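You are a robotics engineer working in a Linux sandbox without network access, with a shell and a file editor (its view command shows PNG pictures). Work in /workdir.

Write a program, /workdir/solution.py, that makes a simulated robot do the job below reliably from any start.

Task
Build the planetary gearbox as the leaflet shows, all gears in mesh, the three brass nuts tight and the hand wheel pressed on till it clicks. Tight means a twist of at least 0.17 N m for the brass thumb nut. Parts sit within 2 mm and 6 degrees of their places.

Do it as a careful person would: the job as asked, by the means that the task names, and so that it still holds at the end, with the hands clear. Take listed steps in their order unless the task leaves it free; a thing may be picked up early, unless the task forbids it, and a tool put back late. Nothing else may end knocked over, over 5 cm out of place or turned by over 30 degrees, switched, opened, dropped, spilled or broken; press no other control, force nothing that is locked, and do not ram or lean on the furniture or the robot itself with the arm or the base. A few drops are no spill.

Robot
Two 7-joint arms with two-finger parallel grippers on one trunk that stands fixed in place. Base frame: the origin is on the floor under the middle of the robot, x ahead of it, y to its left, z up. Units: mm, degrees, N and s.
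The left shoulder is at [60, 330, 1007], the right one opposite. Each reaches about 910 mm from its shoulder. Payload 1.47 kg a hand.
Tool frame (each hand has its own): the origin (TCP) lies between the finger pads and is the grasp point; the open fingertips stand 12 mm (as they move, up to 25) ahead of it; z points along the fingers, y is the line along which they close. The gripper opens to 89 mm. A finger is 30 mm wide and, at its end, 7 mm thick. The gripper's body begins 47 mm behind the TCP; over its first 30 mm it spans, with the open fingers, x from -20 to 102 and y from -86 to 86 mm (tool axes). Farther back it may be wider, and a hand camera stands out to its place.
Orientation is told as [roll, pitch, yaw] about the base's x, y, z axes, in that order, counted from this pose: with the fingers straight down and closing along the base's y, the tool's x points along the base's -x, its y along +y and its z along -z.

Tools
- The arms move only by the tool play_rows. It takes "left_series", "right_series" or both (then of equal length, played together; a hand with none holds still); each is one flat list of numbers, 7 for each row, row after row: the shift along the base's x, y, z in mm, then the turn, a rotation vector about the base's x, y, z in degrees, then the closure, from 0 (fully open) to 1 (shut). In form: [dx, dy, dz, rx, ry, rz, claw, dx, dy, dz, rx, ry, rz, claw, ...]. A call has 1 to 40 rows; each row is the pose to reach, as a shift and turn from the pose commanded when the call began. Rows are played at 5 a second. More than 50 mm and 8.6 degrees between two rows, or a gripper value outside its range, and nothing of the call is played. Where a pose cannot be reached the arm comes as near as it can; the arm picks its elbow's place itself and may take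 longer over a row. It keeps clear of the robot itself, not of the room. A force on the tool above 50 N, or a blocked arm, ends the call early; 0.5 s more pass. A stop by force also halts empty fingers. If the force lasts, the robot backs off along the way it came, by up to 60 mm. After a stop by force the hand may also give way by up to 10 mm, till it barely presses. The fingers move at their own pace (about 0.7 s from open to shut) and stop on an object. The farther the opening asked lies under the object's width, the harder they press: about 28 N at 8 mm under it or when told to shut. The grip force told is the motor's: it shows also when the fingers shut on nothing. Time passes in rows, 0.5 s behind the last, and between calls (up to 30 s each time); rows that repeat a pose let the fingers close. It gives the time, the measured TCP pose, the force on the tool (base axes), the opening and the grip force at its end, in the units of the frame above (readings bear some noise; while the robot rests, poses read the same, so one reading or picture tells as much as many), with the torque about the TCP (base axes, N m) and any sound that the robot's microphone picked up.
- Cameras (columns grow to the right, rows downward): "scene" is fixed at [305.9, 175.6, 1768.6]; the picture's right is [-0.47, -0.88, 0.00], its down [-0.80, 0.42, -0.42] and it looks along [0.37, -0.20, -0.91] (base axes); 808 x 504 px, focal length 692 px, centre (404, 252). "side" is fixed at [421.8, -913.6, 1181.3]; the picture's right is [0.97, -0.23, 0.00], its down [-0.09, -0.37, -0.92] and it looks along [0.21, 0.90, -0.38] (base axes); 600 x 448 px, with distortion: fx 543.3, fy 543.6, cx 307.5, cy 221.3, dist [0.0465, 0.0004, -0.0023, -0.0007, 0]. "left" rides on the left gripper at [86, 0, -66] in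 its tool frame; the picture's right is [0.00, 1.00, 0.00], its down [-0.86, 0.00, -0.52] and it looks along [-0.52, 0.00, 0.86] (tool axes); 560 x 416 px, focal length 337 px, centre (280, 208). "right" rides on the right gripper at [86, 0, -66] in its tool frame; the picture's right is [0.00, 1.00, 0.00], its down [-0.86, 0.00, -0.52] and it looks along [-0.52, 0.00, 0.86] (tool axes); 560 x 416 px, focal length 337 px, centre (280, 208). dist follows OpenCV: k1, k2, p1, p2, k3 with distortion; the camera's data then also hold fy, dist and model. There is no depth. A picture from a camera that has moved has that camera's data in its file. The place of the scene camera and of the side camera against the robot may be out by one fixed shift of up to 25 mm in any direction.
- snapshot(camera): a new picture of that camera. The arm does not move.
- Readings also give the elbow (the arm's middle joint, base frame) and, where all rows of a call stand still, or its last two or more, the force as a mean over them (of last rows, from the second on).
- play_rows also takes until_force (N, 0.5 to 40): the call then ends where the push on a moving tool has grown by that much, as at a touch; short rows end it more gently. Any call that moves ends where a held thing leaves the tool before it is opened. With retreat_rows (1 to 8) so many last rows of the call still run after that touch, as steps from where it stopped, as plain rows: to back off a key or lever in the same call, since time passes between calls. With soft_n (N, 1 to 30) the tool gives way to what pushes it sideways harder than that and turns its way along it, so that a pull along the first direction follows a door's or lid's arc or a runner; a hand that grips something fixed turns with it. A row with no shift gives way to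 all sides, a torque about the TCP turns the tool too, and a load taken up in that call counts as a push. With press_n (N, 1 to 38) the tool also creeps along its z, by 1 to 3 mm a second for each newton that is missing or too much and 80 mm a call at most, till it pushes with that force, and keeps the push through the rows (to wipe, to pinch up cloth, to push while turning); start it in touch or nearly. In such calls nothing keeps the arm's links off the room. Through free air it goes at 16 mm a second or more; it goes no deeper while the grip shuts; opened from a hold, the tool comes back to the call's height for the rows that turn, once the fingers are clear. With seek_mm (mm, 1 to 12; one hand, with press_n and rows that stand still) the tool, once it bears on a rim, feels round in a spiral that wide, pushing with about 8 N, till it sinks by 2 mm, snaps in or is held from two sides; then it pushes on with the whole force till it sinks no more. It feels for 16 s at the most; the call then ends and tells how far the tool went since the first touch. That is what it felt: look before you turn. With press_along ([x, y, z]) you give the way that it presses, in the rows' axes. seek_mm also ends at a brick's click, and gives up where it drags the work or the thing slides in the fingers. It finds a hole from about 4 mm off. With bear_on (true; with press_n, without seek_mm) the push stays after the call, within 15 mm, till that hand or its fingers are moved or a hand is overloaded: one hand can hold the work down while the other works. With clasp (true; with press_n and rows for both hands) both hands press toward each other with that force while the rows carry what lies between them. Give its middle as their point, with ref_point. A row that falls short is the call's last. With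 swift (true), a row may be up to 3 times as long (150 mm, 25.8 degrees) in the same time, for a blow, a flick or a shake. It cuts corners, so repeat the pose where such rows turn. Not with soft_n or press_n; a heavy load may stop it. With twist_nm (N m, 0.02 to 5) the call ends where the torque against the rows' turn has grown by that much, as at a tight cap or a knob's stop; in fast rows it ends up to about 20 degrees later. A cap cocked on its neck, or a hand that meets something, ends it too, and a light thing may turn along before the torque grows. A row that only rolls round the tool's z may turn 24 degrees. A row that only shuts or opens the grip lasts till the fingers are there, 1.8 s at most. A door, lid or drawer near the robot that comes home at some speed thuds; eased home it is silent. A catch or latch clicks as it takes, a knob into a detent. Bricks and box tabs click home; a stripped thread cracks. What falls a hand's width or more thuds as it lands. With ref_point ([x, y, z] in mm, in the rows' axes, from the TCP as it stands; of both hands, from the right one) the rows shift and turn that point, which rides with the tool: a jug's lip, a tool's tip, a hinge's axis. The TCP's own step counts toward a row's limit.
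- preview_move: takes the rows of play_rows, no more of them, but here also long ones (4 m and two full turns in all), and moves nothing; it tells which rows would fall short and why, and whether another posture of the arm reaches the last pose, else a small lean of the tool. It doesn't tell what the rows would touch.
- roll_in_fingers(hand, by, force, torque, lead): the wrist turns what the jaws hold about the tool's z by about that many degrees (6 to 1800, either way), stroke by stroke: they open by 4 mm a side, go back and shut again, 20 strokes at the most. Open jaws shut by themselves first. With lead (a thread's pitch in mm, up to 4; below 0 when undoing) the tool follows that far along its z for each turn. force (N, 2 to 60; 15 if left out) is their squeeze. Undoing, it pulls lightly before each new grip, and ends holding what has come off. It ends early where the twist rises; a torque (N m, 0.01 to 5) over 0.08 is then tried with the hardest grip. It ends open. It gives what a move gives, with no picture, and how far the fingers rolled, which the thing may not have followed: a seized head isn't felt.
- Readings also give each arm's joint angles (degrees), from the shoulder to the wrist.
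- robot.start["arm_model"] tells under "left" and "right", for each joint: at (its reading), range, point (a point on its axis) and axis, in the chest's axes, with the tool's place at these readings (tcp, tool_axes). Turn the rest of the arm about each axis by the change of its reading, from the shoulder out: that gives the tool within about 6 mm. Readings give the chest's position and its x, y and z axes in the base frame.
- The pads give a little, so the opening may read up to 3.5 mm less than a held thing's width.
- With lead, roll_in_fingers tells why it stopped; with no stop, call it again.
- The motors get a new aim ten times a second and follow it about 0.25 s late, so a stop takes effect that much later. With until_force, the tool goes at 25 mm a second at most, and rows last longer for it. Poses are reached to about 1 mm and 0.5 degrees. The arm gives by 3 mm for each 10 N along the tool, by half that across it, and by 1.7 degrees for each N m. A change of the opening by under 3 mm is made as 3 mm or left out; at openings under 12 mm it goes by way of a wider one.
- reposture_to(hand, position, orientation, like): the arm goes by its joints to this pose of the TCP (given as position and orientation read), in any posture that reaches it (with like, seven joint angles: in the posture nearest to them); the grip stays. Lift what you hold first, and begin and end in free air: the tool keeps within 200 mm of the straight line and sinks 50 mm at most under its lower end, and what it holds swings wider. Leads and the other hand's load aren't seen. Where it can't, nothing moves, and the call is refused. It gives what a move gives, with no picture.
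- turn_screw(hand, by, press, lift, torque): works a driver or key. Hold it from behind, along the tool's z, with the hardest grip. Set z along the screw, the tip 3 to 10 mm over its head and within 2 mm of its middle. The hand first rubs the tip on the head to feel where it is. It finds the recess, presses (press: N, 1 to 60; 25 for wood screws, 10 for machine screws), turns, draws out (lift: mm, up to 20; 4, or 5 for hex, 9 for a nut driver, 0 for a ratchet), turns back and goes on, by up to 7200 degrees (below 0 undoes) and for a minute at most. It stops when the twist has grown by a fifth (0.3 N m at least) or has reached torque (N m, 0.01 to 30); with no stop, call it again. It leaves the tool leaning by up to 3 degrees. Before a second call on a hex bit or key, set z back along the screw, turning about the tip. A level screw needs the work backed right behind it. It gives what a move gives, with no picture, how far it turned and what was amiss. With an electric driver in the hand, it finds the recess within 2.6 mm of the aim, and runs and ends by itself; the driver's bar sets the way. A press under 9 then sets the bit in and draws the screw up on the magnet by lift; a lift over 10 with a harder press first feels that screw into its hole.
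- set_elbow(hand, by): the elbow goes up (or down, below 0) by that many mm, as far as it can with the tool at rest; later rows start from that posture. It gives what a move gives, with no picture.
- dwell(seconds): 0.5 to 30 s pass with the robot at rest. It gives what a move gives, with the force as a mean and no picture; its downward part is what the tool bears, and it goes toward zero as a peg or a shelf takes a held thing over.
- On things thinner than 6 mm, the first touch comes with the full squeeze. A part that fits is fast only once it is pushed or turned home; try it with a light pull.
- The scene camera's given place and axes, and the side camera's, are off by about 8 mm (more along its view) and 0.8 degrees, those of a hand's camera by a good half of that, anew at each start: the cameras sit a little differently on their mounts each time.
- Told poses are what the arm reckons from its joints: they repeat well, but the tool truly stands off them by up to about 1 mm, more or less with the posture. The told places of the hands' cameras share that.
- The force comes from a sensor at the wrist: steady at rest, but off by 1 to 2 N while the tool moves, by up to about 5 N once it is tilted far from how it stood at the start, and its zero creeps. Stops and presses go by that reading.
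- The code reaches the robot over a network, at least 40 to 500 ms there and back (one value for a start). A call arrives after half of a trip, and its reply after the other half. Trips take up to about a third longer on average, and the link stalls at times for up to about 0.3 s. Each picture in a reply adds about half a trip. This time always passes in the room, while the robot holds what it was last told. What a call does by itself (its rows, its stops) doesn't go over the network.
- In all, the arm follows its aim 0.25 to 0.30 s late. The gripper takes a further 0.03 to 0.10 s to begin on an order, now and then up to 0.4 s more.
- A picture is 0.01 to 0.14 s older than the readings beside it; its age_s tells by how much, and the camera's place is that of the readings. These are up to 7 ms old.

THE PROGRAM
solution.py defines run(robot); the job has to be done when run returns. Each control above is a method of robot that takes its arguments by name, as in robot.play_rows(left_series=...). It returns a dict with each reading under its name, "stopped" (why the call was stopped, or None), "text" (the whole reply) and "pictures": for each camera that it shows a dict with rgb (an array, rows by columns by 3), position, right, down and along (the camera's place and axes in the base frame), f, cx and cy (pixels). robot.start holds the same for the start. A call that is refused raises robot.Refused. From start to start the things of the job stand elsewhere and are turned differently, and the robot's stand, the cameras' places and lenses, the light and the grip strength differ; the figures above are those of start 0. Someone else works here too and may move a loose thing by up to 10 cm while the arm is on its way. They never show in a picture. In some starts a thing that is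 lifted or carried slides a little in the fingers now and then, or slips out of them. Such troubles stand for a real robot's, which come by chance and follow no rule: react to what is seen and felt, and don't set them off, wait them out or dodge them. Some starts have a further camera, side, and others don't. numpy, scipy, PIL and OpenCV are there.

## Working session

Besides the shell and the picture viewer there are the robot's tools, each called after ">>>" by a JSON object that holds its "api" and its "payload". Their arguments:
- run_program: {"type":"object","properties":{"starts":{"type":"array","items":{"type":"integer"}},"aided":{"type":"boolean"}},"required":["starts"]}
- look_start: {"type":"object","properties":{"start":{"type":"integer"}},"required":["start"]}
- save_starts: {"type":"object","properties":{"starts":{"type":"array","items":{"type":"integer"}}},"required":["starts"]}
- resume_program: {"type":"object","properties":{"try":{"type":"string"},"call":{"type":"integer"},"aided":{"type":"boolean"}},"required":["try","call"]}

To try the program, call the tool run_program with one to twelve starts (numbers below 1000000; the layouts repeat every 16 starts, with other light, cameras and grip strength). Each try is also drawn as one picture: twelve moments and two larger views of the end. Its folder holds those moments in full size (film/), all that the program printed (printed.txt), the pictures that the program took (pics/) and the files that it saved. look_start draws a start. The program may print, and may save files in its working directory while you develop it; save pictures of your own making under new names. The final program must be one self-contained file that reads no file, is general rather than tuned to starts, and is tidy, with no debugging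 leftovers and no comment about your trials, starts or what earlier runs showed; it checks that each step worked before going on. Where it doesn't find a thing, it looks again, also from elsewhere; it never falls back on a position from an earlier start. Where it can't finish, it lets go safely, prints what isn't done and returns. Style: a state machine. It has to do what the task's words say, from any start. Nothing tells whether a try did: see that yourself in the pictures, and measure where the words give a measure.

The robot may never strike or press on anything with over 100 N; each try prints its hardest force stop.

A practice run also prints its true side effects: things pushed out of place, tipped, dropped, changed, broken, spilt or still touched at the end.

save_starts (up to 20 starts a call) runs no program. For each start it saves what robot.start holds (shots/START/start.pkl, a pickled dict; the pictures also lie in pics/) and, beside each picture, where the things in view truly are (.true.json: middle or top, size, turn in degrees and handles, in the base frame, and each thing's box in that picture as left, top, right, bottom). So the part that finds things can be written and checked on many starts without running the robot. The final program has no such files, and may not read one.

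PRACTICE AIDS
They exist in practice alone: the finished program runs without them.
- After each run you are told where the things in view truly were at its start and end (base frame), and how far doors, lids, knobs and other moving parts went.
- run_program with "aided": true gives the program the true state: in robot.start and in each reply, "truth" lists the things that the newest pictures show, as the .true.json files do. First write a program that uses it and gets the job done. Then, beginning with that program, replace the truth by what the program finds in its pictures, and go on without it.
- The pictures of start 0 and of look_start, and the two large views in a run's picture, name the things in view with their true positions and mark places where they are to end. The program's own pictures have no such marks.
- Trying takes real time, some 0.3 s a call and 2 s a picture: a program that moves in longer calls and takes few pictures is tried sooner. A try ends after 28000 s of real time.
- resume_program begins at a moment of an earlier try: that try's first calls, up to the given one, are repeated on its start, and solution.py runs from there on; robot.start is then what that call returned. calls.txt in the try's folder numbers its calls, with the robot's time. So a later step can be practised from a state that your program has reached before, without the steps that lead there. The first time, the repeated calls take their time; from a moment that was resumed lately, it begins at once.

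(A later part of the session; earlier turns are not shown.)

View /tmp/m0.png

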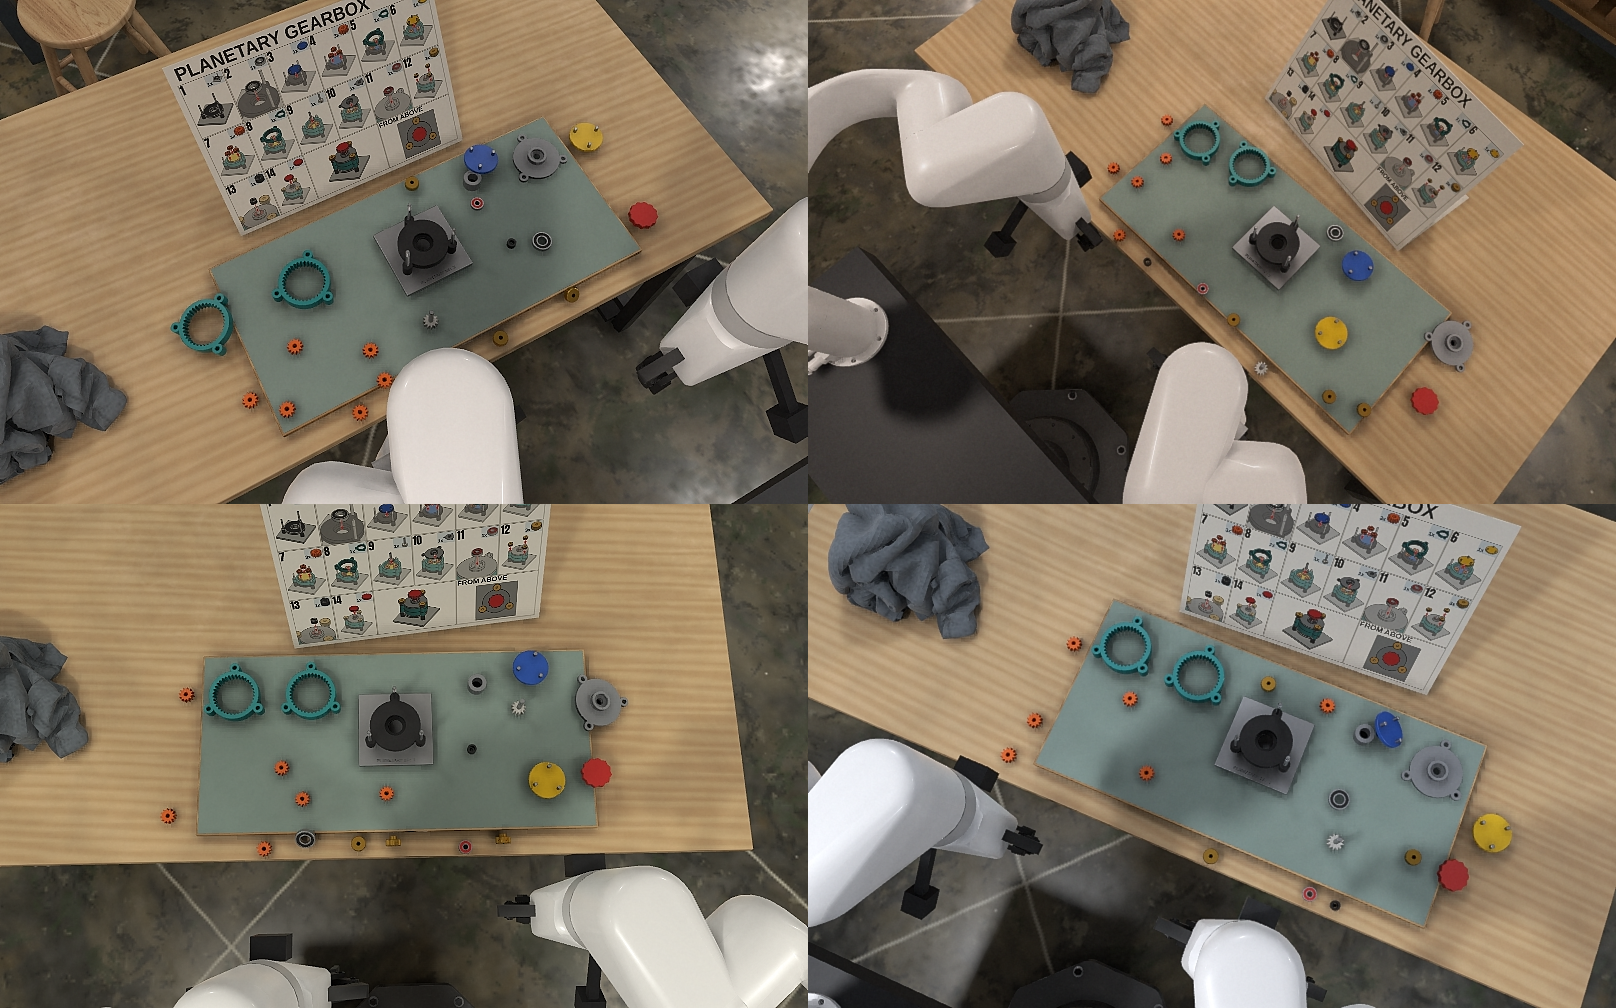

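View /tmp/m1.png

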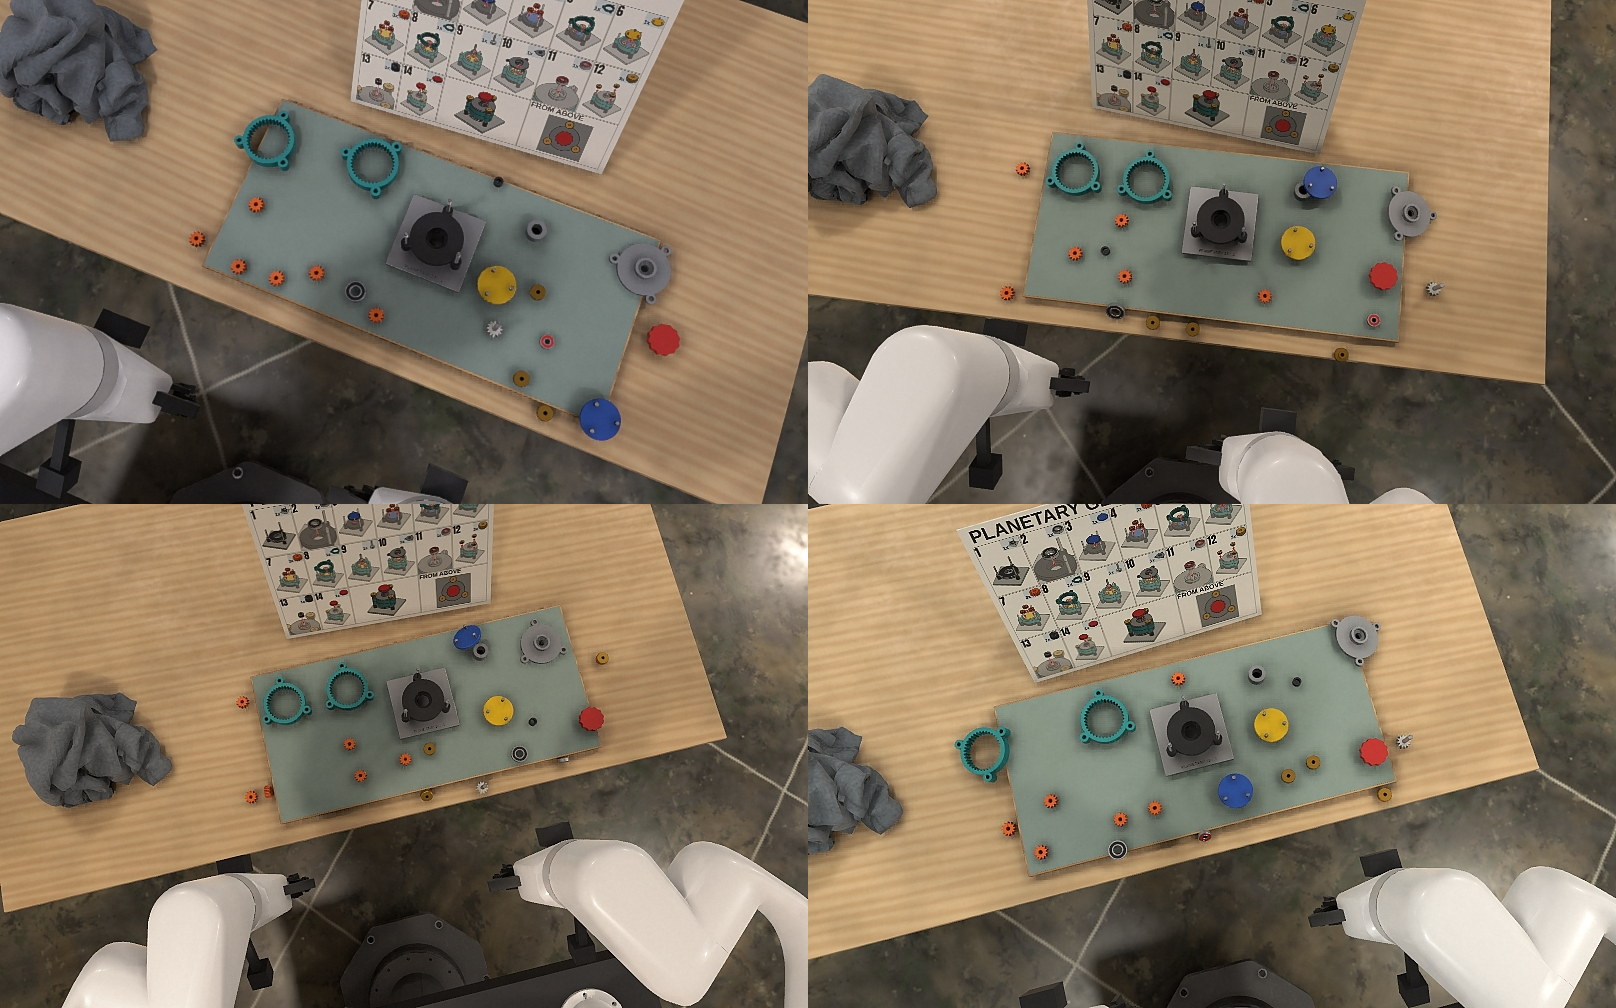

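View /tmp/m2.png

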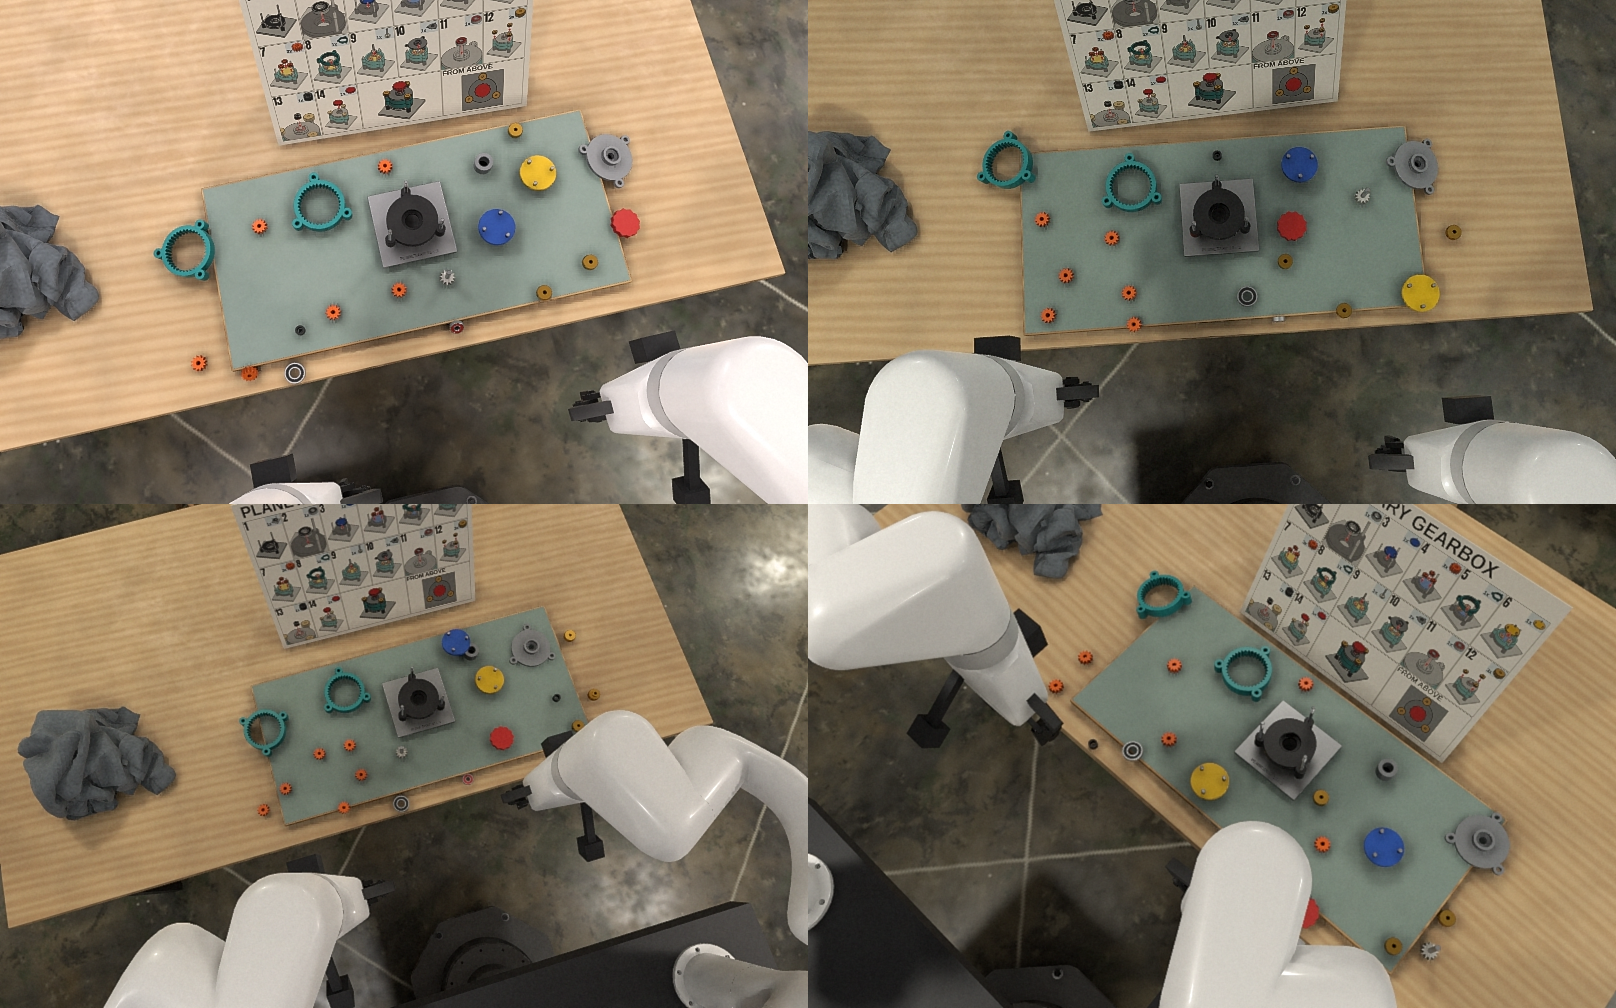

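View /tmp/m3.png

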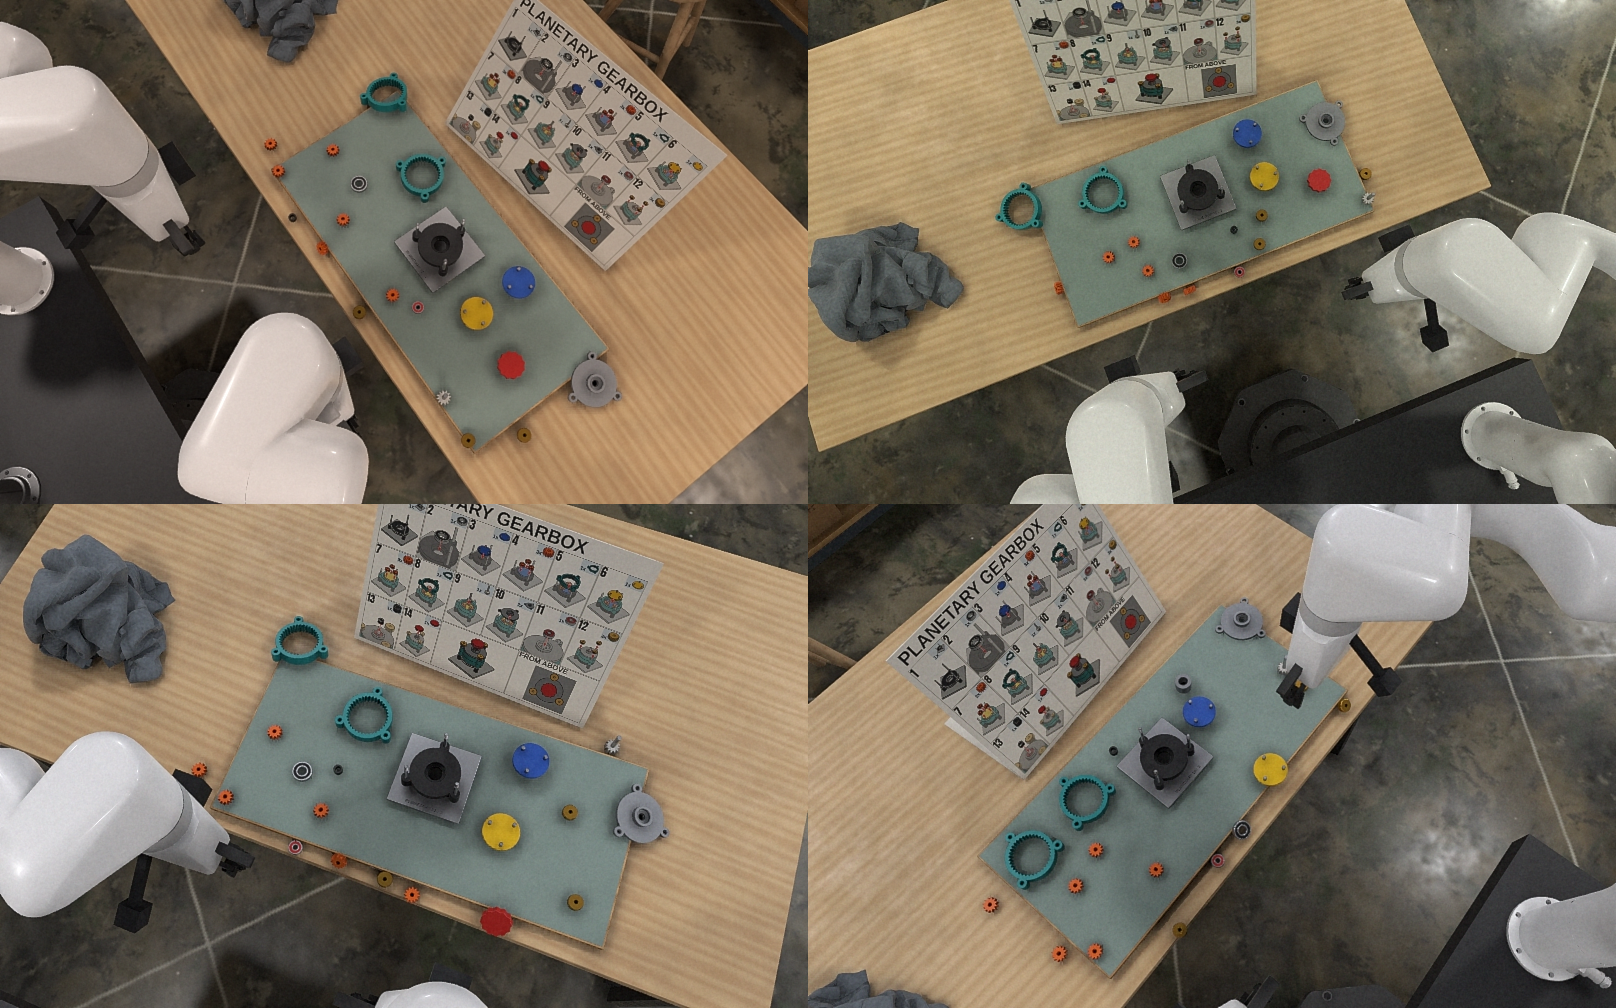

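```bash
cd /workdir; python3 - <<'E'
import json,pickle,glob
for s in range(16):
    st=pickle.load(open(f'/workdir/shots/{s}/start.pkl','rb'))
    P=st['pictures']
    print('== start',s,st['left_position'],st['right_position'],st['chest position'],[ (c,P[c]['f'],P[c]['position'].tolist()) for c in ('scene','side') if c in P], P['left']['f'], P['right']['f'],P['left']['rgb'].shape)
    T={}
    for f in glob.glob(f'/workdir/shots/{s}/pics/*.true.json'):
        for t in json.load(open(f))['things']:
            T[(t['name'],tuple(t['centre']))]=t
    print('   base',[ (t['centre'],t['yaw']) for t in T.values() if t['name']=='gearbox base'], 'n',len(T), set(t['name'] for t in T.values())-{'gearbox base','large bearing','output carrier','middle carrier','planet gear','ring gear','input sun gear','gearbox cover','small bearing','shaft spacer'})
    print('   tilted',[(t['name'],t['centre'],t['tilt']) for t in T.values() if t['tilt']>0])
E
```

```text
== start 0 [375.1, 112.5, 1106.9] [352.0, -171.5, 1099.1] [-0.0, -0.0, 1007.1] [('scene', 692.4, [305.9, 175.6, 1768.6]), ('side', 543.3, [421.8, -913.6, 1181.3])] 337.2 337.2 (416, 560, 3)
   base [([715.0, -70.0, 796.0], -90.0)] n 16 set()
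   tilted [('output carrier', [812.0, -235.0, 771.0], 4), ('ring gear', [762.0, 293.0, 756.0], 9)]
== start 1 [453.0, 94.0, 1003.9] [398.5, -234.8, 1051.4] [0.0, 0.0, 1007.1] [('scene', 572.5, [379.7, -258.5, 1774.8]), ('side', 603.0, [550.1, 1009.3, 1359.3])] 337.2 337.2 (416, 560, 3)
   base [([715.0, -120.0, 796.0], -90.0)] n 16 set()
   tilted [('gearbox cover', [801.0, -468.0, 757.0], 10), ('shaft spacer', [527.0, 39.0, 745.0], 180)]
== start 2 [363.7, 144.7, 1078.1] [433.4, -162.0, 1026.8] [0.0, -0.1, 1006.8] [('scene', 662.9, [452.8, 30.0, 1790.1]), ('side', 554.7, [191.3, 766.0, 1145.0])] 337.2 337.2 (416, 560, 3)
   base [([715.0, 30.0, 796.0], -90.0)] n 16 set()
   tilted [('large bearing', [542.0, 176.0, 753.0], 39), ('gearbox cover', [756.0, -313.0, 757.0], 12)]
== start 3 [443.6, 132.0, 1010.8] [424.7, -183.5, 1054.6] [-0.0, -0.1, 1007.1] [('scene', 692.4, [462.1, -138.1, 1788.3]), ('side', 568.4, [388.9, -952.8, 1119.5])] 337.2 337.2 (416, 560, 3)
   base [([715.0, -120.0, 796.0], -90.0)] n 16 set()
   tilted [('output carrier', [806.0, -285.0, 771.0], 38), ('planet gear', [549.0, 243.0, 745.0], 180)]
== start 4 [389.3, 40.2, 1065.9] [374.2, -272.2, 1096.9] [0.1, 0.1, 1007.0] [('scene', 692.4, [456.3, -230.5, 1791.7]), ('side', 568.4, [101.6, -833.6, 1201.4])] 337.2 337.2 (416, 560, 3)
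   base [([715.0, -170.0, 796.0], -90.0)] n 16 set()
   tilted [('planet gear', [587.0, 177.0, 745.0], 180)]
== start 5 [429.7, 172.5, 1075.5] [376.4, -108.4, 1068.7] [-0.2, -0.1, 1006.9] [('scene', 625.2, [458.3, -44.8, 1779.4]), ('side', 498.3, [353.5, 728.6, 1258.4])] 337.2 337.2 (416, 560, 3)
   base [([715.0, -20.0, 796.0], -90.0)] n 16 set()
   tilted [('large bearing', [545.0, 138.0, 754.0], 46), ('output carrier', [804.0, -182.0, 771.0], 5), ('gearbox cover', [766.0, -341.0, 762.0], 15)]
== start 6 [442.2, 135.8, 1021.5] [390.3, -248.6, 1062.8] [-0.2, -0.3, 1006.8] [('scene', 553.9, [472.9, -88.9, 1801.8]), ('side', 531.2, [190.2, 602.1, 1060.5])] 337.2 337.2 (416, 560, 3)
   base [([715.0, -170.0, 796.0], -90.0)] n 16 set()
   tilted [('output carrier', [818.0, -287.0, 771.0], 38), ('planet gear', [617.0, 161.0, 752.0], 90), ('small bearing', [542.0, -410.0, 751.0], 90)]
== start 7 [367.6, 135.1, 1105.9] [406.0, -222.0, 1038.3] [-0.1, 0.1, 1007.0] [('scene', 637.1, [486.7, -46.4, 1819.8]), ('side', 603.0, [14.0, 573.4, 1146.6])] 337.2 337.2 (416, 560, 3)
   base [([715.0, -70.0, 796.0], -90.0)] n 16 set()
   tilted [('ring gear', [777.0, 271.0, 759.0], 11), ('gearbox cover', [806.0, -395.0, 760.0], 14), ('small bearing', [543.0, -50.0, 751.0], 54)]
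== start 8 [369.6, 130.1, 1090.3] [400.0, -233.2, 1079.5] [0.0, -0.1, 1007.1] [('scene', 692.4, [441.9, 12.9, 1818.5]), ('side', 603.0, [-187.8, 839.8, 1315.5])] 337.2 337.2 (416, 560, 3)
   base [([715.0, -70.0, 796.0], -90.0)] n 16 set()
   tilted [('planet gear', [541.0, 224.0, 752.0], 49), ('ring gear', [750.0, 291.0, 757.0], 9), ('gearbox cover', [760.0, -407.0, 758.0], 12), ('small bearing', [541.0, -103.0, 750.0], 46)]
== start 9 [440.4, 265.9, 1097.2] [359.2, -156.6, 1104.0] [-0.1, 0.0, 1006.9] [('scene', 689.5, [439.3, 80.7, 1824.7]), ('side', 559.6, [500.8, -830.1, 1127.8])] 337.2 337.2 (416, 560, 3)
   base [([698.0, 45.0, 796.0], -90.0)] n 16 set()
   tilted [('ring gear', [809.0, 378.0, 760.0], 12), ('gearbox cover', [766.0, -277.0, 761.0], 17), ('small bearing', [530.0, -37.0, 751.0], 90)]
== start 10 [389.1, 250.3, 1103.8] [454.8, -87.9, 1018.8] [0.1, -0.0, 1007.2] [('scene', 535.8, [405.4, 145.8, 1776.9]), ('side', 536.3, [93.6, -661.5, 1068.9])] 337.2 337.2 (416, 560, 3)
   base [([715.0, 30.0, 796.0], -90.0)] n 16 set()
   tilted [('output carrier', [812.0, -80.0, 771.0], 5)]
== start 11 [441.2, 141.1, 1045.7] [411.1, -211.0, 1054.2] [0.2, -0.0, 1006.8] [('scene', 688.5, [325.6, -254.0, 1753.4]), ('side', 603.0, [-51.3, 956.7, 1241.2])] 337.2 337.2 (416, 560, 3)
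   base [([715.0, -70.0, 796.0], -90.0)] n 16 set()
   tilted [('ring gear', [795.0, 268.0, 760.0], 12), ('small bearing', [541.0, -147.0, 750.0], 44)]
== start 12 [381.1, 90.3, 1088.3] [416.0, -203.5, 1075.9] [0.2, 0.0, 1007.0] [('scene', 615.8, [457.7, -312.6, 1814.7]), ('side', 503.6, [242.9, 735.3, 1139.1])] 337.2 337.2 (416, 560, 3)
   base [([715.0, -70.0, 796.0], -90.0)] n 16 set()
   tilted [('planet gear', [543.0, 58.0, 753.0], 58), ('ring gear', [829.0, 254.0, 759.0], 15), ('gearbox cover', [791.0, -425.0, 755.0], 11)]
== start 13 [409.5, 216.1, 1095.9] [433.6, -161.7, 1041.7] [-0.1, 0.0, 1006.9] [('scene', 548.1, [481.4, 97.9, 1817.9]), ('side', 555.6, [637.1, 932.0, 1142.8])] 337.2 337.2 (416, 560, 3)
   base [([715.0, 30.0, 796.0], -90.0)] n 16 set()
   tilted [('planet gear', [543.0, 169.0, 753.0], 61), ('planet gear', [538.0, 117.0, 752.0], 90), ('planet gear', [638.0, 357.0, 753.0], 59), ('ring gear', [819.0, 370.0, 760.0], 11)]
== start 14 [440.9, 140.0, 1018.5] [350.3, -174.5, 1108.1] [-0.0, -0.1, 1007.1] [('scene', 692.4, [366.8, -147.5, 1800.4]), ('side', 568.0, [180.8, -794.1, 1256.2])] 337.2 337.2 (416, 560, 3)
   base [([702.0, -67.0, 796.0], -89.0)] n 16 set()
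   tilted [('planet gear', [526.0, 25.0, 752.0], 49), ('ring gear', [843.0, 237.0, 760.0], 11), ('gearbox cover', [762.0, -387.0, 761.0], 15)]
== start 15 [377.9, 102.8, 1065.8] [567.9, -338.8, 1003.1] [-0.0, 0.1, 1007.0] [('scene', 598.3, [410.2, 56.7, 1722.7]), ('side', 603.0, [201.7, -852.1, 1211.8])] 337.2 337.2 (416, 560, 3)
   base [([715.0, -170.0, 796.0], -90.0)] n 16 set()
   tilted [('large bearing', [539.0, -161.0, 752.0], 33)]
```

```bash
cd /workdir; cat > dev/x0.py <<'E'
import numpy as np, time, pickle, os
from scipy.spatial.transform import Rotation as Rot
R0=np.diag([-1.,1,-1])
def rpy2R(o): return Rot.from_euler('xyz',o,degrees=True).as_matrix()@R0
CT=np.array([86.,0,-66]); CA=np.array([-0.5193,0,0.8546])
class Arm:
    def __init__(s,robot,side):
        s.r=robot; s.side=side; s.p=np.array(robot.start[side+'_position']); s.R=rpy2R(robot.start[side+'_orientation']); s.c=0; s.last=robot.start
    def rows(s,p,R,c,step=45,astep=8):
        d=np.array(p)-s.p; rv=Rot.from_matrix(R@s.R.T).as_rotvec(degrees=True)
        n=int(max(1,np.ceil(np.linalg.norm(d)/step),np.ceil(np.linalg.norm(rv)/astep)))
        return [list(d*k/n)+list(rv*k/n)+[c] for k in range(1,n+1)]
    def go(s,p,R=None,c=None,step=45,astep=8,hold=0,**kw):
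        R=s.R if R is None else R; c=s.c if c is None else c
        rows=s.rows(p,R,c,step,astep); rows+= [rows[-1]]*hold
        r=s.r.play_rows(**{s.side+'_series':[float(x) for q in rows for x in q]},**kw)
        s.p=np.array(p,float); s.R=R; s.c=c; s.last=r
        if r['stopped']:
            print('STOP',r['stopped']); s.p=np.array(r[s.side+'_position']); s.R=rpy2R(r[s.side+'_orientation'])
        return r
    def look(s,tgt,dist,o):
        R=rpy2R(o); cam=np.array(tgt)-dist*(R@CA); p=cam-R@CT
        r=s.go(p,R); print('look',tgt,p.round(1),r[s.side+'_position'],r[s.side+'_orientation'],r[s.side+'_joint angles'],r['clock'],list(r['pictures']))
        return s.r.snapshot(camera=s.side)
E
cat dev/x0.py > solution.py; cat >> solution.py <<'E'
def run(robot):
    print(os.getcwd(), os.listdir('.'), [m for m in dir(robot) if not m.startswith('_')])
    print(robot.start.get('truth'))
    R=Arm(robot,'right'); L=Arm(robot,'left')
    t=time.time()
    r=L.go([400,330,1050]); print(r['text'], time.time()-t, r.keys())
    r=R.look([715,-70,790],260,[0,0,0]); print(r['text'], r.keys(), time.time()-t)
    R.look([715,-70,790],190,[0,0,0])
    R.look([715,-70,790],190,[0,20,0])
    R.look([715,-70,790],200,[0,-20,0])
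    R.go([640,-70,950],rpy2R([0,0,0]))
    for y in (30,-70,-170):
        R.look([940,y,840],190,[0,-25,0])
    R.go([640,-170,950],rpy2R([0,0,0]))
    for t in ([812,-235,770],[785,-328,760],[775,-430,755],[640,-430,750],[645,-230,760],[750,-190,760],[602,-23,775],[540,-120,745]):
        R.look(t,150,[0,0,0])
    R.go([450,-300,1000])
    for t in ([604,80,760],[750,130,765],[762,293,760]):
        L.look(t,150,[0,0,0])
E
```

```text
(no output)
```

>>> {"api": "run_program", "payload": {"starts": [0], "aided": true}}

```text
start 0: the program ran to its end; ended at 69 s after 40 calls; force stops 0; side effects: none; picture: runs/002_start0/film.png
truly, at the start (base frame, mm): gearbox base middle [715.0, -70.0, 796.0], turned -90.0 degrees; large bearing middle [638.0, -250.0, 758.0], turned -5.0 degrees; output carrier middle [812.0, -235.0, 771.0], turned -98.0 degrees; middle carrier middle [775.0, -430.0, 754.0], turned -84.0 degrees; planet gear middle [553.0, 82.0, 759.0], turned -173.0 degrees; planet gear middle [663.0, 179.0, 759.0], turned 100.0 degrees; planet gear middle [530.0, 135.0, 745.0], turned 161.0 degrees; planet gear middle [623.0, 272.0, 745.0], turned -153.0 degrees; planet gear middle [581.0, 228.0, 759.0], turned 10.0 degrees; planet gear middle [604.0, 80.0, 759.0], turned -5.0 degrees; ring gear middle [762.0, 293.0, 756.0], turned -24.0 degrees; ring gear middle [750.0, 130.0, 763.0], turned -1.0 degrees; input sun gear middle [602.0, -23.0, 778.0], turned 128.0 degrees; gearbox cover middle [785.0, -328.0, 761.0], turned -90.0 degrees; small bearing middle [748.0, -192.0, 757.0], turned -41.0 degrees; shaft spacer middle [658.0, -204.0, 759.0], turned -68.0 degrees
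truly, at the end (base frame, mm): gearbox base middle [715.0, -70.0, 796.0], turned -90.0 degrees; large bearing middle [598.0, -161.0, 758.0], turned -6.0 degrees; output carrier middle [812.0, -235.0, 771.0], turned -98.0 degrees; middle carrier middle [775.0, -430.0, 754.0], turned -84.0 degrees; planet gear middle [553.0, 82.0, 759.0], turned -173.0 degrees; planet gear middle [663.0, 179.0, 759.0], turned 100.0 degrees; planet gear middle [530.0, 135.0, 745.0], turned 161.0 degrees; planet gear middle [623.0, 272.0, 745.0], turned -153.0 degrees; planet gear middle [581.0, 228.0, 759.0], turned 10.0 degrees; planet gear middle [604.0, 80.0, 759.0], turned -5.0 degrees; ring gear middle [762.0, 293.0, 756.0], turned -24.0 degrees; ring gear middle [750.0, 130.0, 763.0], turned -1.0 degrees; input sun gear middle [602.0, -23.0, 778.0], turned 128.0 degrees; gearbox cover middle [785.0, -328.0, 761.0], turned -90.0 degrees; small bearing middle [748.0, -192.0, 757.0], turned -41.0 degrees; shaft spacer middle [658.0, -204.0, 759.0], turned -68.0 degrees
 947.2] [0.1, -0.1, 0.0] [41.7, 44.9, -33.1, 61.2, 23.1, 79.7, -167.4] 5.7 []
taken dict_keys(['stopped', 'text', 'taken', 'truth', 'pictures']) 5.214450120925903
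look [715, -70, 790] [702.3 -70.  886.4] [702.1, -70.0, 888.0] [0.2, -0.1, 0.0] [35.4, 55.9, -29.4, 50.3, 24.7, 78.5, -167.3] 8.0 []
look [715, -70, 790] [736.1 -70.  884.9] [707.5, -69.8, 885.3] [0.1, 3.4, 0.1] [25.7, 70.8, -25.6, 19.9, 25.2, 94.3, -162.8] 11.1 []
look [715, -70, 790] [662.3 -70.  882.5] [633.7, -70.5, 883.3] [0.3, -36.5, 0.0] [68.8, 28.7, -44.1, 119.0, 2.6, 7.8, -148.5] 14.3 []
look [940, 30, 840] [887.8  30.  922. ] [832.0, 18.7, 926.4] [0.4, -39.0, -0.3] [33.7, 75.9, -31.7, 21.3, 12.7, 50.5, -150.1] 20.2 []
look [940, -70, 840] [887.8 -70.  922. ] [831.1, -81.2, 926.3] [0.4, -39.0, -0.3] [34.0, 52.8, -23.3, 64.8, 6.0, 28.4, -158.7] 23.0 []
look [940, -170, 840] [ 887.8 -170.   922. ] [831.7, -180.1, 925.3] [0.3, -39.0, -0.3] [21.0, 44.5, -12.6, 77.2, -1.3, 21.0, -163.8] 26.1 []
look [812, -235, 770] [ 820.1 -235.   832.2] [764.7, -246.0, 837.3] [0.1, -14.0, -0.1] [7.3, 45.4, -0.1, 76.8, -2.3, 43.9, -171.2] 32.9 []
look [785, -328, 760] [ 793.1 -328.   822.2] [737.5, -337.8, 826.8] [0.1, -14.0, -0.1] [-13.4, 40.9, 15.9, 88.3, -15.6, 38.7, -171.3] 36.1 []
look [775, -430, 755] [ 783.1 -430.   817.2] [727.6, -441.3, 820.8] [0.0, -14.0, -0.2] [-34.4, 45.0, 31.4, 87.6, -28.7, 41.0, -173.4] 38.8 []
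look [640, -430, 750] [ 648.1 -430.   812.2] [592.8, -441.4, 816.3] [0.0, -14.0, -0.1] [-59.5, 28.3, 47.1, 122.3, -35.6, 28.1, -168.0] 42.3 []
look [645, -230, 760] [ 653.1 -230.   822.2] [596.7, -242.6, 825.8] [0.0, -14.0, -0.1] [-35.4, 25.8, 45.8, 121.9, -40.1, 31.1, -141.4] 46.0 []
look [750, -190, 760] [ 758.1 -190.   822.2] [702.5, -202.0, 825.7] [0.0, -13.8, -0.1] [-19.9, 43.8, 39.8, 92.7, -42.7, 44.1, -142.3] 48.6 []
look [602, -23, 775] [610.1 -23.  837.2] [553.6, -34.7, 841.3] [0.1, -14.1, -0.1] [-7.6, 29.6, 44.1, 111.8, -43.5, 41.5, -117.3] 51.6 []
look [540, -120, 745] [ 548.1 -120.   807.2] [492.6, -131.0, 811.7] [0.0, -14.0, -0.2] [-22.7, 15.5, 46.8, 135.8, -40.7, 25.7, -122.1] 55.0 []
look [604, 80, 760] [612.1  80.  822.2] [612.1, 80.3, 822.6] [0.1, 0.1, 0.1] [45.1, 38.1, -26.0, 91.8, 19.3, 54.6, -167.3] 61.3 []
look [750, 130, 765] [758.1 130.  827.2] [752.9, 130.1, 826.4] [0.0, 0.0, -0.1] [19.4, 75.7, -19.2, 20.7, 18.6, 84.7, -167.3] 64.3 []
look [762, 293, 760] [770.1 293.  822.2] [764.7, 290.0, 821.2] [0.1, 0.0, -0.1] [1.5, 60.6, 4.0, 48.2, -3.7, 71.3, -175.5] 68.0 []
```

```bash
cd /workdir; ls runs/002_start0 runs/002_start0/pics | head -70 | tr '\n' ' '; head -c 1500 runs/002_start0/printed.txt; echo; grep -v "^look" runs/002_start0/printed.txt | tail -n +3 | cut -c1-400 | head -40; head -12 runs/002_start0/calls.txt | cut -c1-250
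```

```text
runs/002_start0: calls.txt film film.png pics printed.txt solution.py  runs/002_start0/pics: 000_left.json 000_left.png 000_right.json 000_right.png 000_scene.json 000_scene.png 000_side.json 000_side.png 004_right.json 004_right.png 006_right.json 006_right.png 009_right.json 009_right.png 011_right.json 011_right.png 015_right.json 015_right.png 018_right.json 018_right.png 020_right.json 020_right.png 024_right.json 024_right.png 027_right.json 027_right.png 029_right.json 029_right.png 032_right.json 032_right.png 034_right.json 034_right.png 037_right.json 037_right.png 039_right.json 039_right.png 042_right.json 042_right.png 046_left.json 046_left.png 048_left.json 048_left.png 051_left.json 051_left.png /workdir/runs/002_start0 ['.link', 'solution.py', 'printed.txt', 'pics'] ['Refused', 'start']
[{'name': 'gearbox base', 'centre': [715.0, -70.0, 796.0], 'size': [120.0, 120.0, 85.0], 'yaw': -90.0, 'tilt': 0, 'foot_top_z': [754.0, 839.0]}, {'name': 'large bearing', 'centre': [638.0, -250.0, 758.0], 'size': [32.0, 32.0, 8.0], 'yaw': -5.0, 'tilt': 0, 'foot_top_z': [754.0, 762.0]}, {'name': 'output carrier', 'centre': [812.0, -235.0, 771.0], 'size': [58.0, 58.0, 34.0], 'yaw': -98.0, 'tilt': 4, 'foot_top_z': [752.0, 791.0]}, {'name': 'middle carrier', 'centre': [775.0, -430.0, 754.0], 'size': [58.0, 58.0, 28.0], 'yaw': -84.0, 'tilt': 0, 'foot_top_z': [740.0, 768.0]}, {'name': 'planet gear', 'centre': [553.0, 82.0, 759.0], 'size': [25.0, 25.0, 11.0], 'yaw': -173.0, 'tilt': 0, 'foot_top_z': [754.0, 765.0]}, {'name': 'planet gear', 'centre': [663.0, 179.0, 759.0], 'size': [25.0, 25.0, 11.0], 'yaw': 100.0, 'tilt': 0, 'foot_top_z': [754.0, 765.0]}, {'name': 'planet gear', 'centre': [530.0, 135.0, 745.0], 'size': [25.0, 25.0, 11.0], 'yaw': 161.0, 'tilt': 0, 'foot_top_z':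 [740.0, 751.0]}, {'name': 'planet gear', 'centre': [623.0, 272.0, 745.0], 'size': [25.0, 25.0, 11.0], 'yaw': -153.0, 'tilt': 0, 'foot_top_z': [740.0, 751.0]}, {'name': 'planet gear', 'centre': [581.0, 228.0, 759.0], 'size': [25.0, 25.0, 11.0], 'yaw': 10.0, 'tilt': 0, 'foot_top_z': [754.0, 765.0]}, {'name': 'planet gear', 'centre': [604.0, 80.0, 759.0], 'size': [25.0, 25.0, 11.0], 'yaw': -5.0, 'tilt': 0, 'foot_top_z': [7
clock: 2.1
left_position: [399.7, 330.7, 1050.1]
left_orientation: [-0.3, 0.0, 0.0]
left_wrist_force: [0.1, 0.2, 0.0]
left_moment: [-0.03, -0.01, 0.0]
left_finger_gap: 88.8
left_gripper_force: 0.2
left_joint angles: [40.5, -33.1, -31.1, 128.5, -16.3, 80.9, -163.8]
left_elbow: [-14.9, 430.3, 1277.0]
right_position: [352.0, -171.5, 1099.2]
right_orientation: [0.1, -0.1, 0.0]
right_wrist_force: [0.1, 0.1, 0.3]
right_moment: [-0.02, 0.01, 0.0]
right_finger_gap: 88.8
right_gripper_force: 0.1
right_joint angles: [63.1, -31.8, -24.7, 121.3, -12.7, 88.0, -137.9]
right_elbow: [28.1, -440.9, 1281.1]
left joints allow a turn about the tool's z of: [70.0, -360.0]
chest position: [-0.0, -0.0, 1007.1]
chest axes: [[1.0, 0.0, 0.0], [0.0, 1.0, 0.0], [0.0, 0.0, 1.0]] 1.528630256652832 dict_keys(['stopped', 'text', 'clock', 'left_position', 'left_orientation', 'left_wrist_force', 'left_moment', 'left_finger_gap', 'left_gripper_force', 'left_joint angles', 'left_elbow', 'right_position', 'right_orientation', 'right_wrist_force', 'right_moment', 'right_finger_gap', 'right_gripper_force', 'right_joint
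taken dict_keys(['stopped', 'text', 'taken', 'truth', 'pictures']) 5.214450120925903
1 2.1 s play_rows
2 5.7 s play_rows
3 6.2 s snapshot
4 8.0 s play_rows
5 8.5 s snapshot
6 11.1 s play_rows
7 11.7 s snapshot
8 14.3 s play_rows
9 14.9 s snapshot
10 16.9 s play_rows
11 20.2 s play_rows
12 20.8 s snapshot
```

```bash
cd /workdir; cat > dev/mont.py <<'E'
import sys
from PIL import Image, ImageDraw
# usage: mont.py out cols scale rot files...
out,cols,sc,rot=sys.argv[1],int(sys.argv[2]),float(sys.argv[3]),int(sys.argv[4]); fs=sys.argv[5:]
ims=[]
for f in fs:
    crop=None
    if '@' in f: f,c=f.split('@'); crop=tuple(map(int,c.split(',')))
    im=Image.open(f).convert('RGB')
    if crop: im=im.crop(crop)
    if rot: im=im.rotate(rot)
    im=im.resize((int(im.width*sc),int(im.height*sc)),Image.BICUBIC); ImageDraw.Draw(im).text((3,3),f.split('/')[-1],fill=(255,255,0)); ims.append(im)
w=max(i.width for i in ims); h=max(i.height for i in ims)
M=Image.new('RGB',(w*cols,h*((len(ims)+cols-1)//cols)))
for k,i in enumerate(ims): M.paste(i,((k%cols)*w,(k//cols)*h))
M.save(out)
E
P=runs/002_start0/pics; python3 dev/mont.py /tmp/a.png 2 1.4 180 $P/004_right.png $P/006_right.png $P/009_right.png $P/011_right.png;  python3 dev/mont.py /tmp/b.png 2 1.4 180 $P/015_right.png $P/018_right.png $P/020_right.png $P/024_right.png
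```

```text
(no output)
```

View /tmp/a.png

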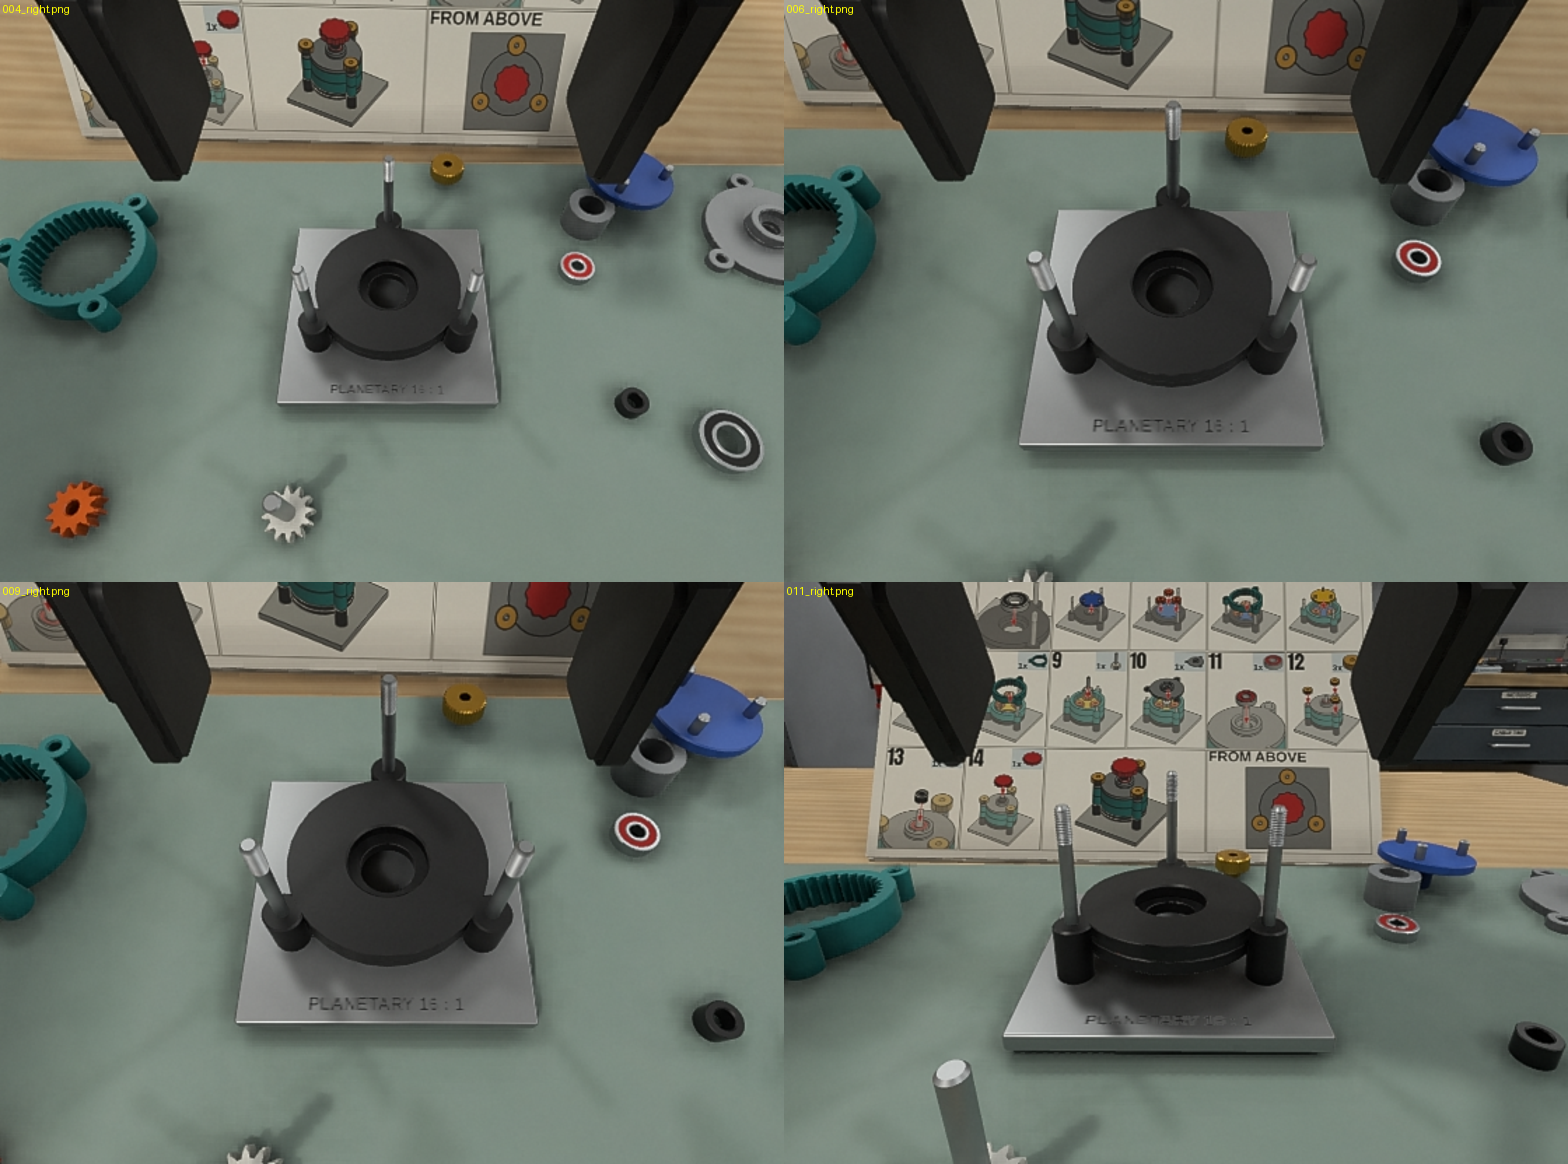

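View /tmp/b.png

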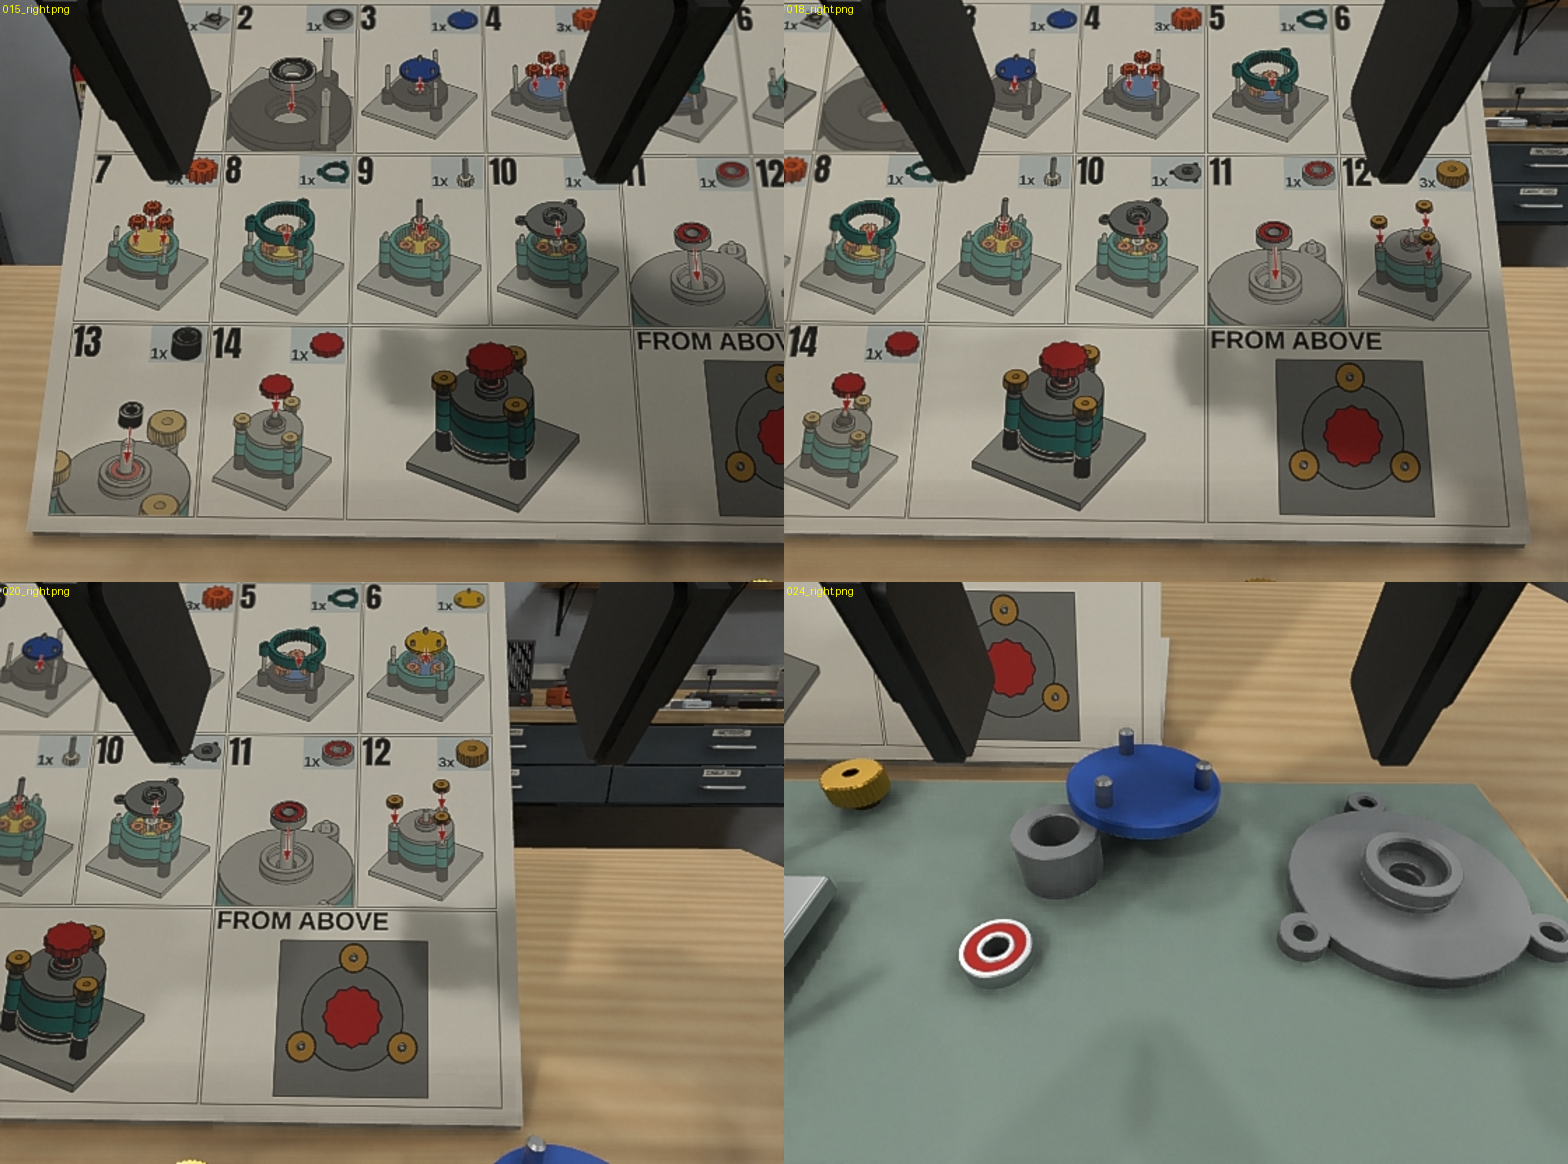

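```bash
cd /workdir; P=runs/002_start0/pics; python3 dev/mont.py /tmp/a.png 3 0.95 180 $P/029_right.png $P/032_right.png $P/034_right.png $P/039_right.png $P/042_right.png $P/046_left.png $P/048_left.png $P/051_left.png $P/027_right.png
```

```text
(no output)
```

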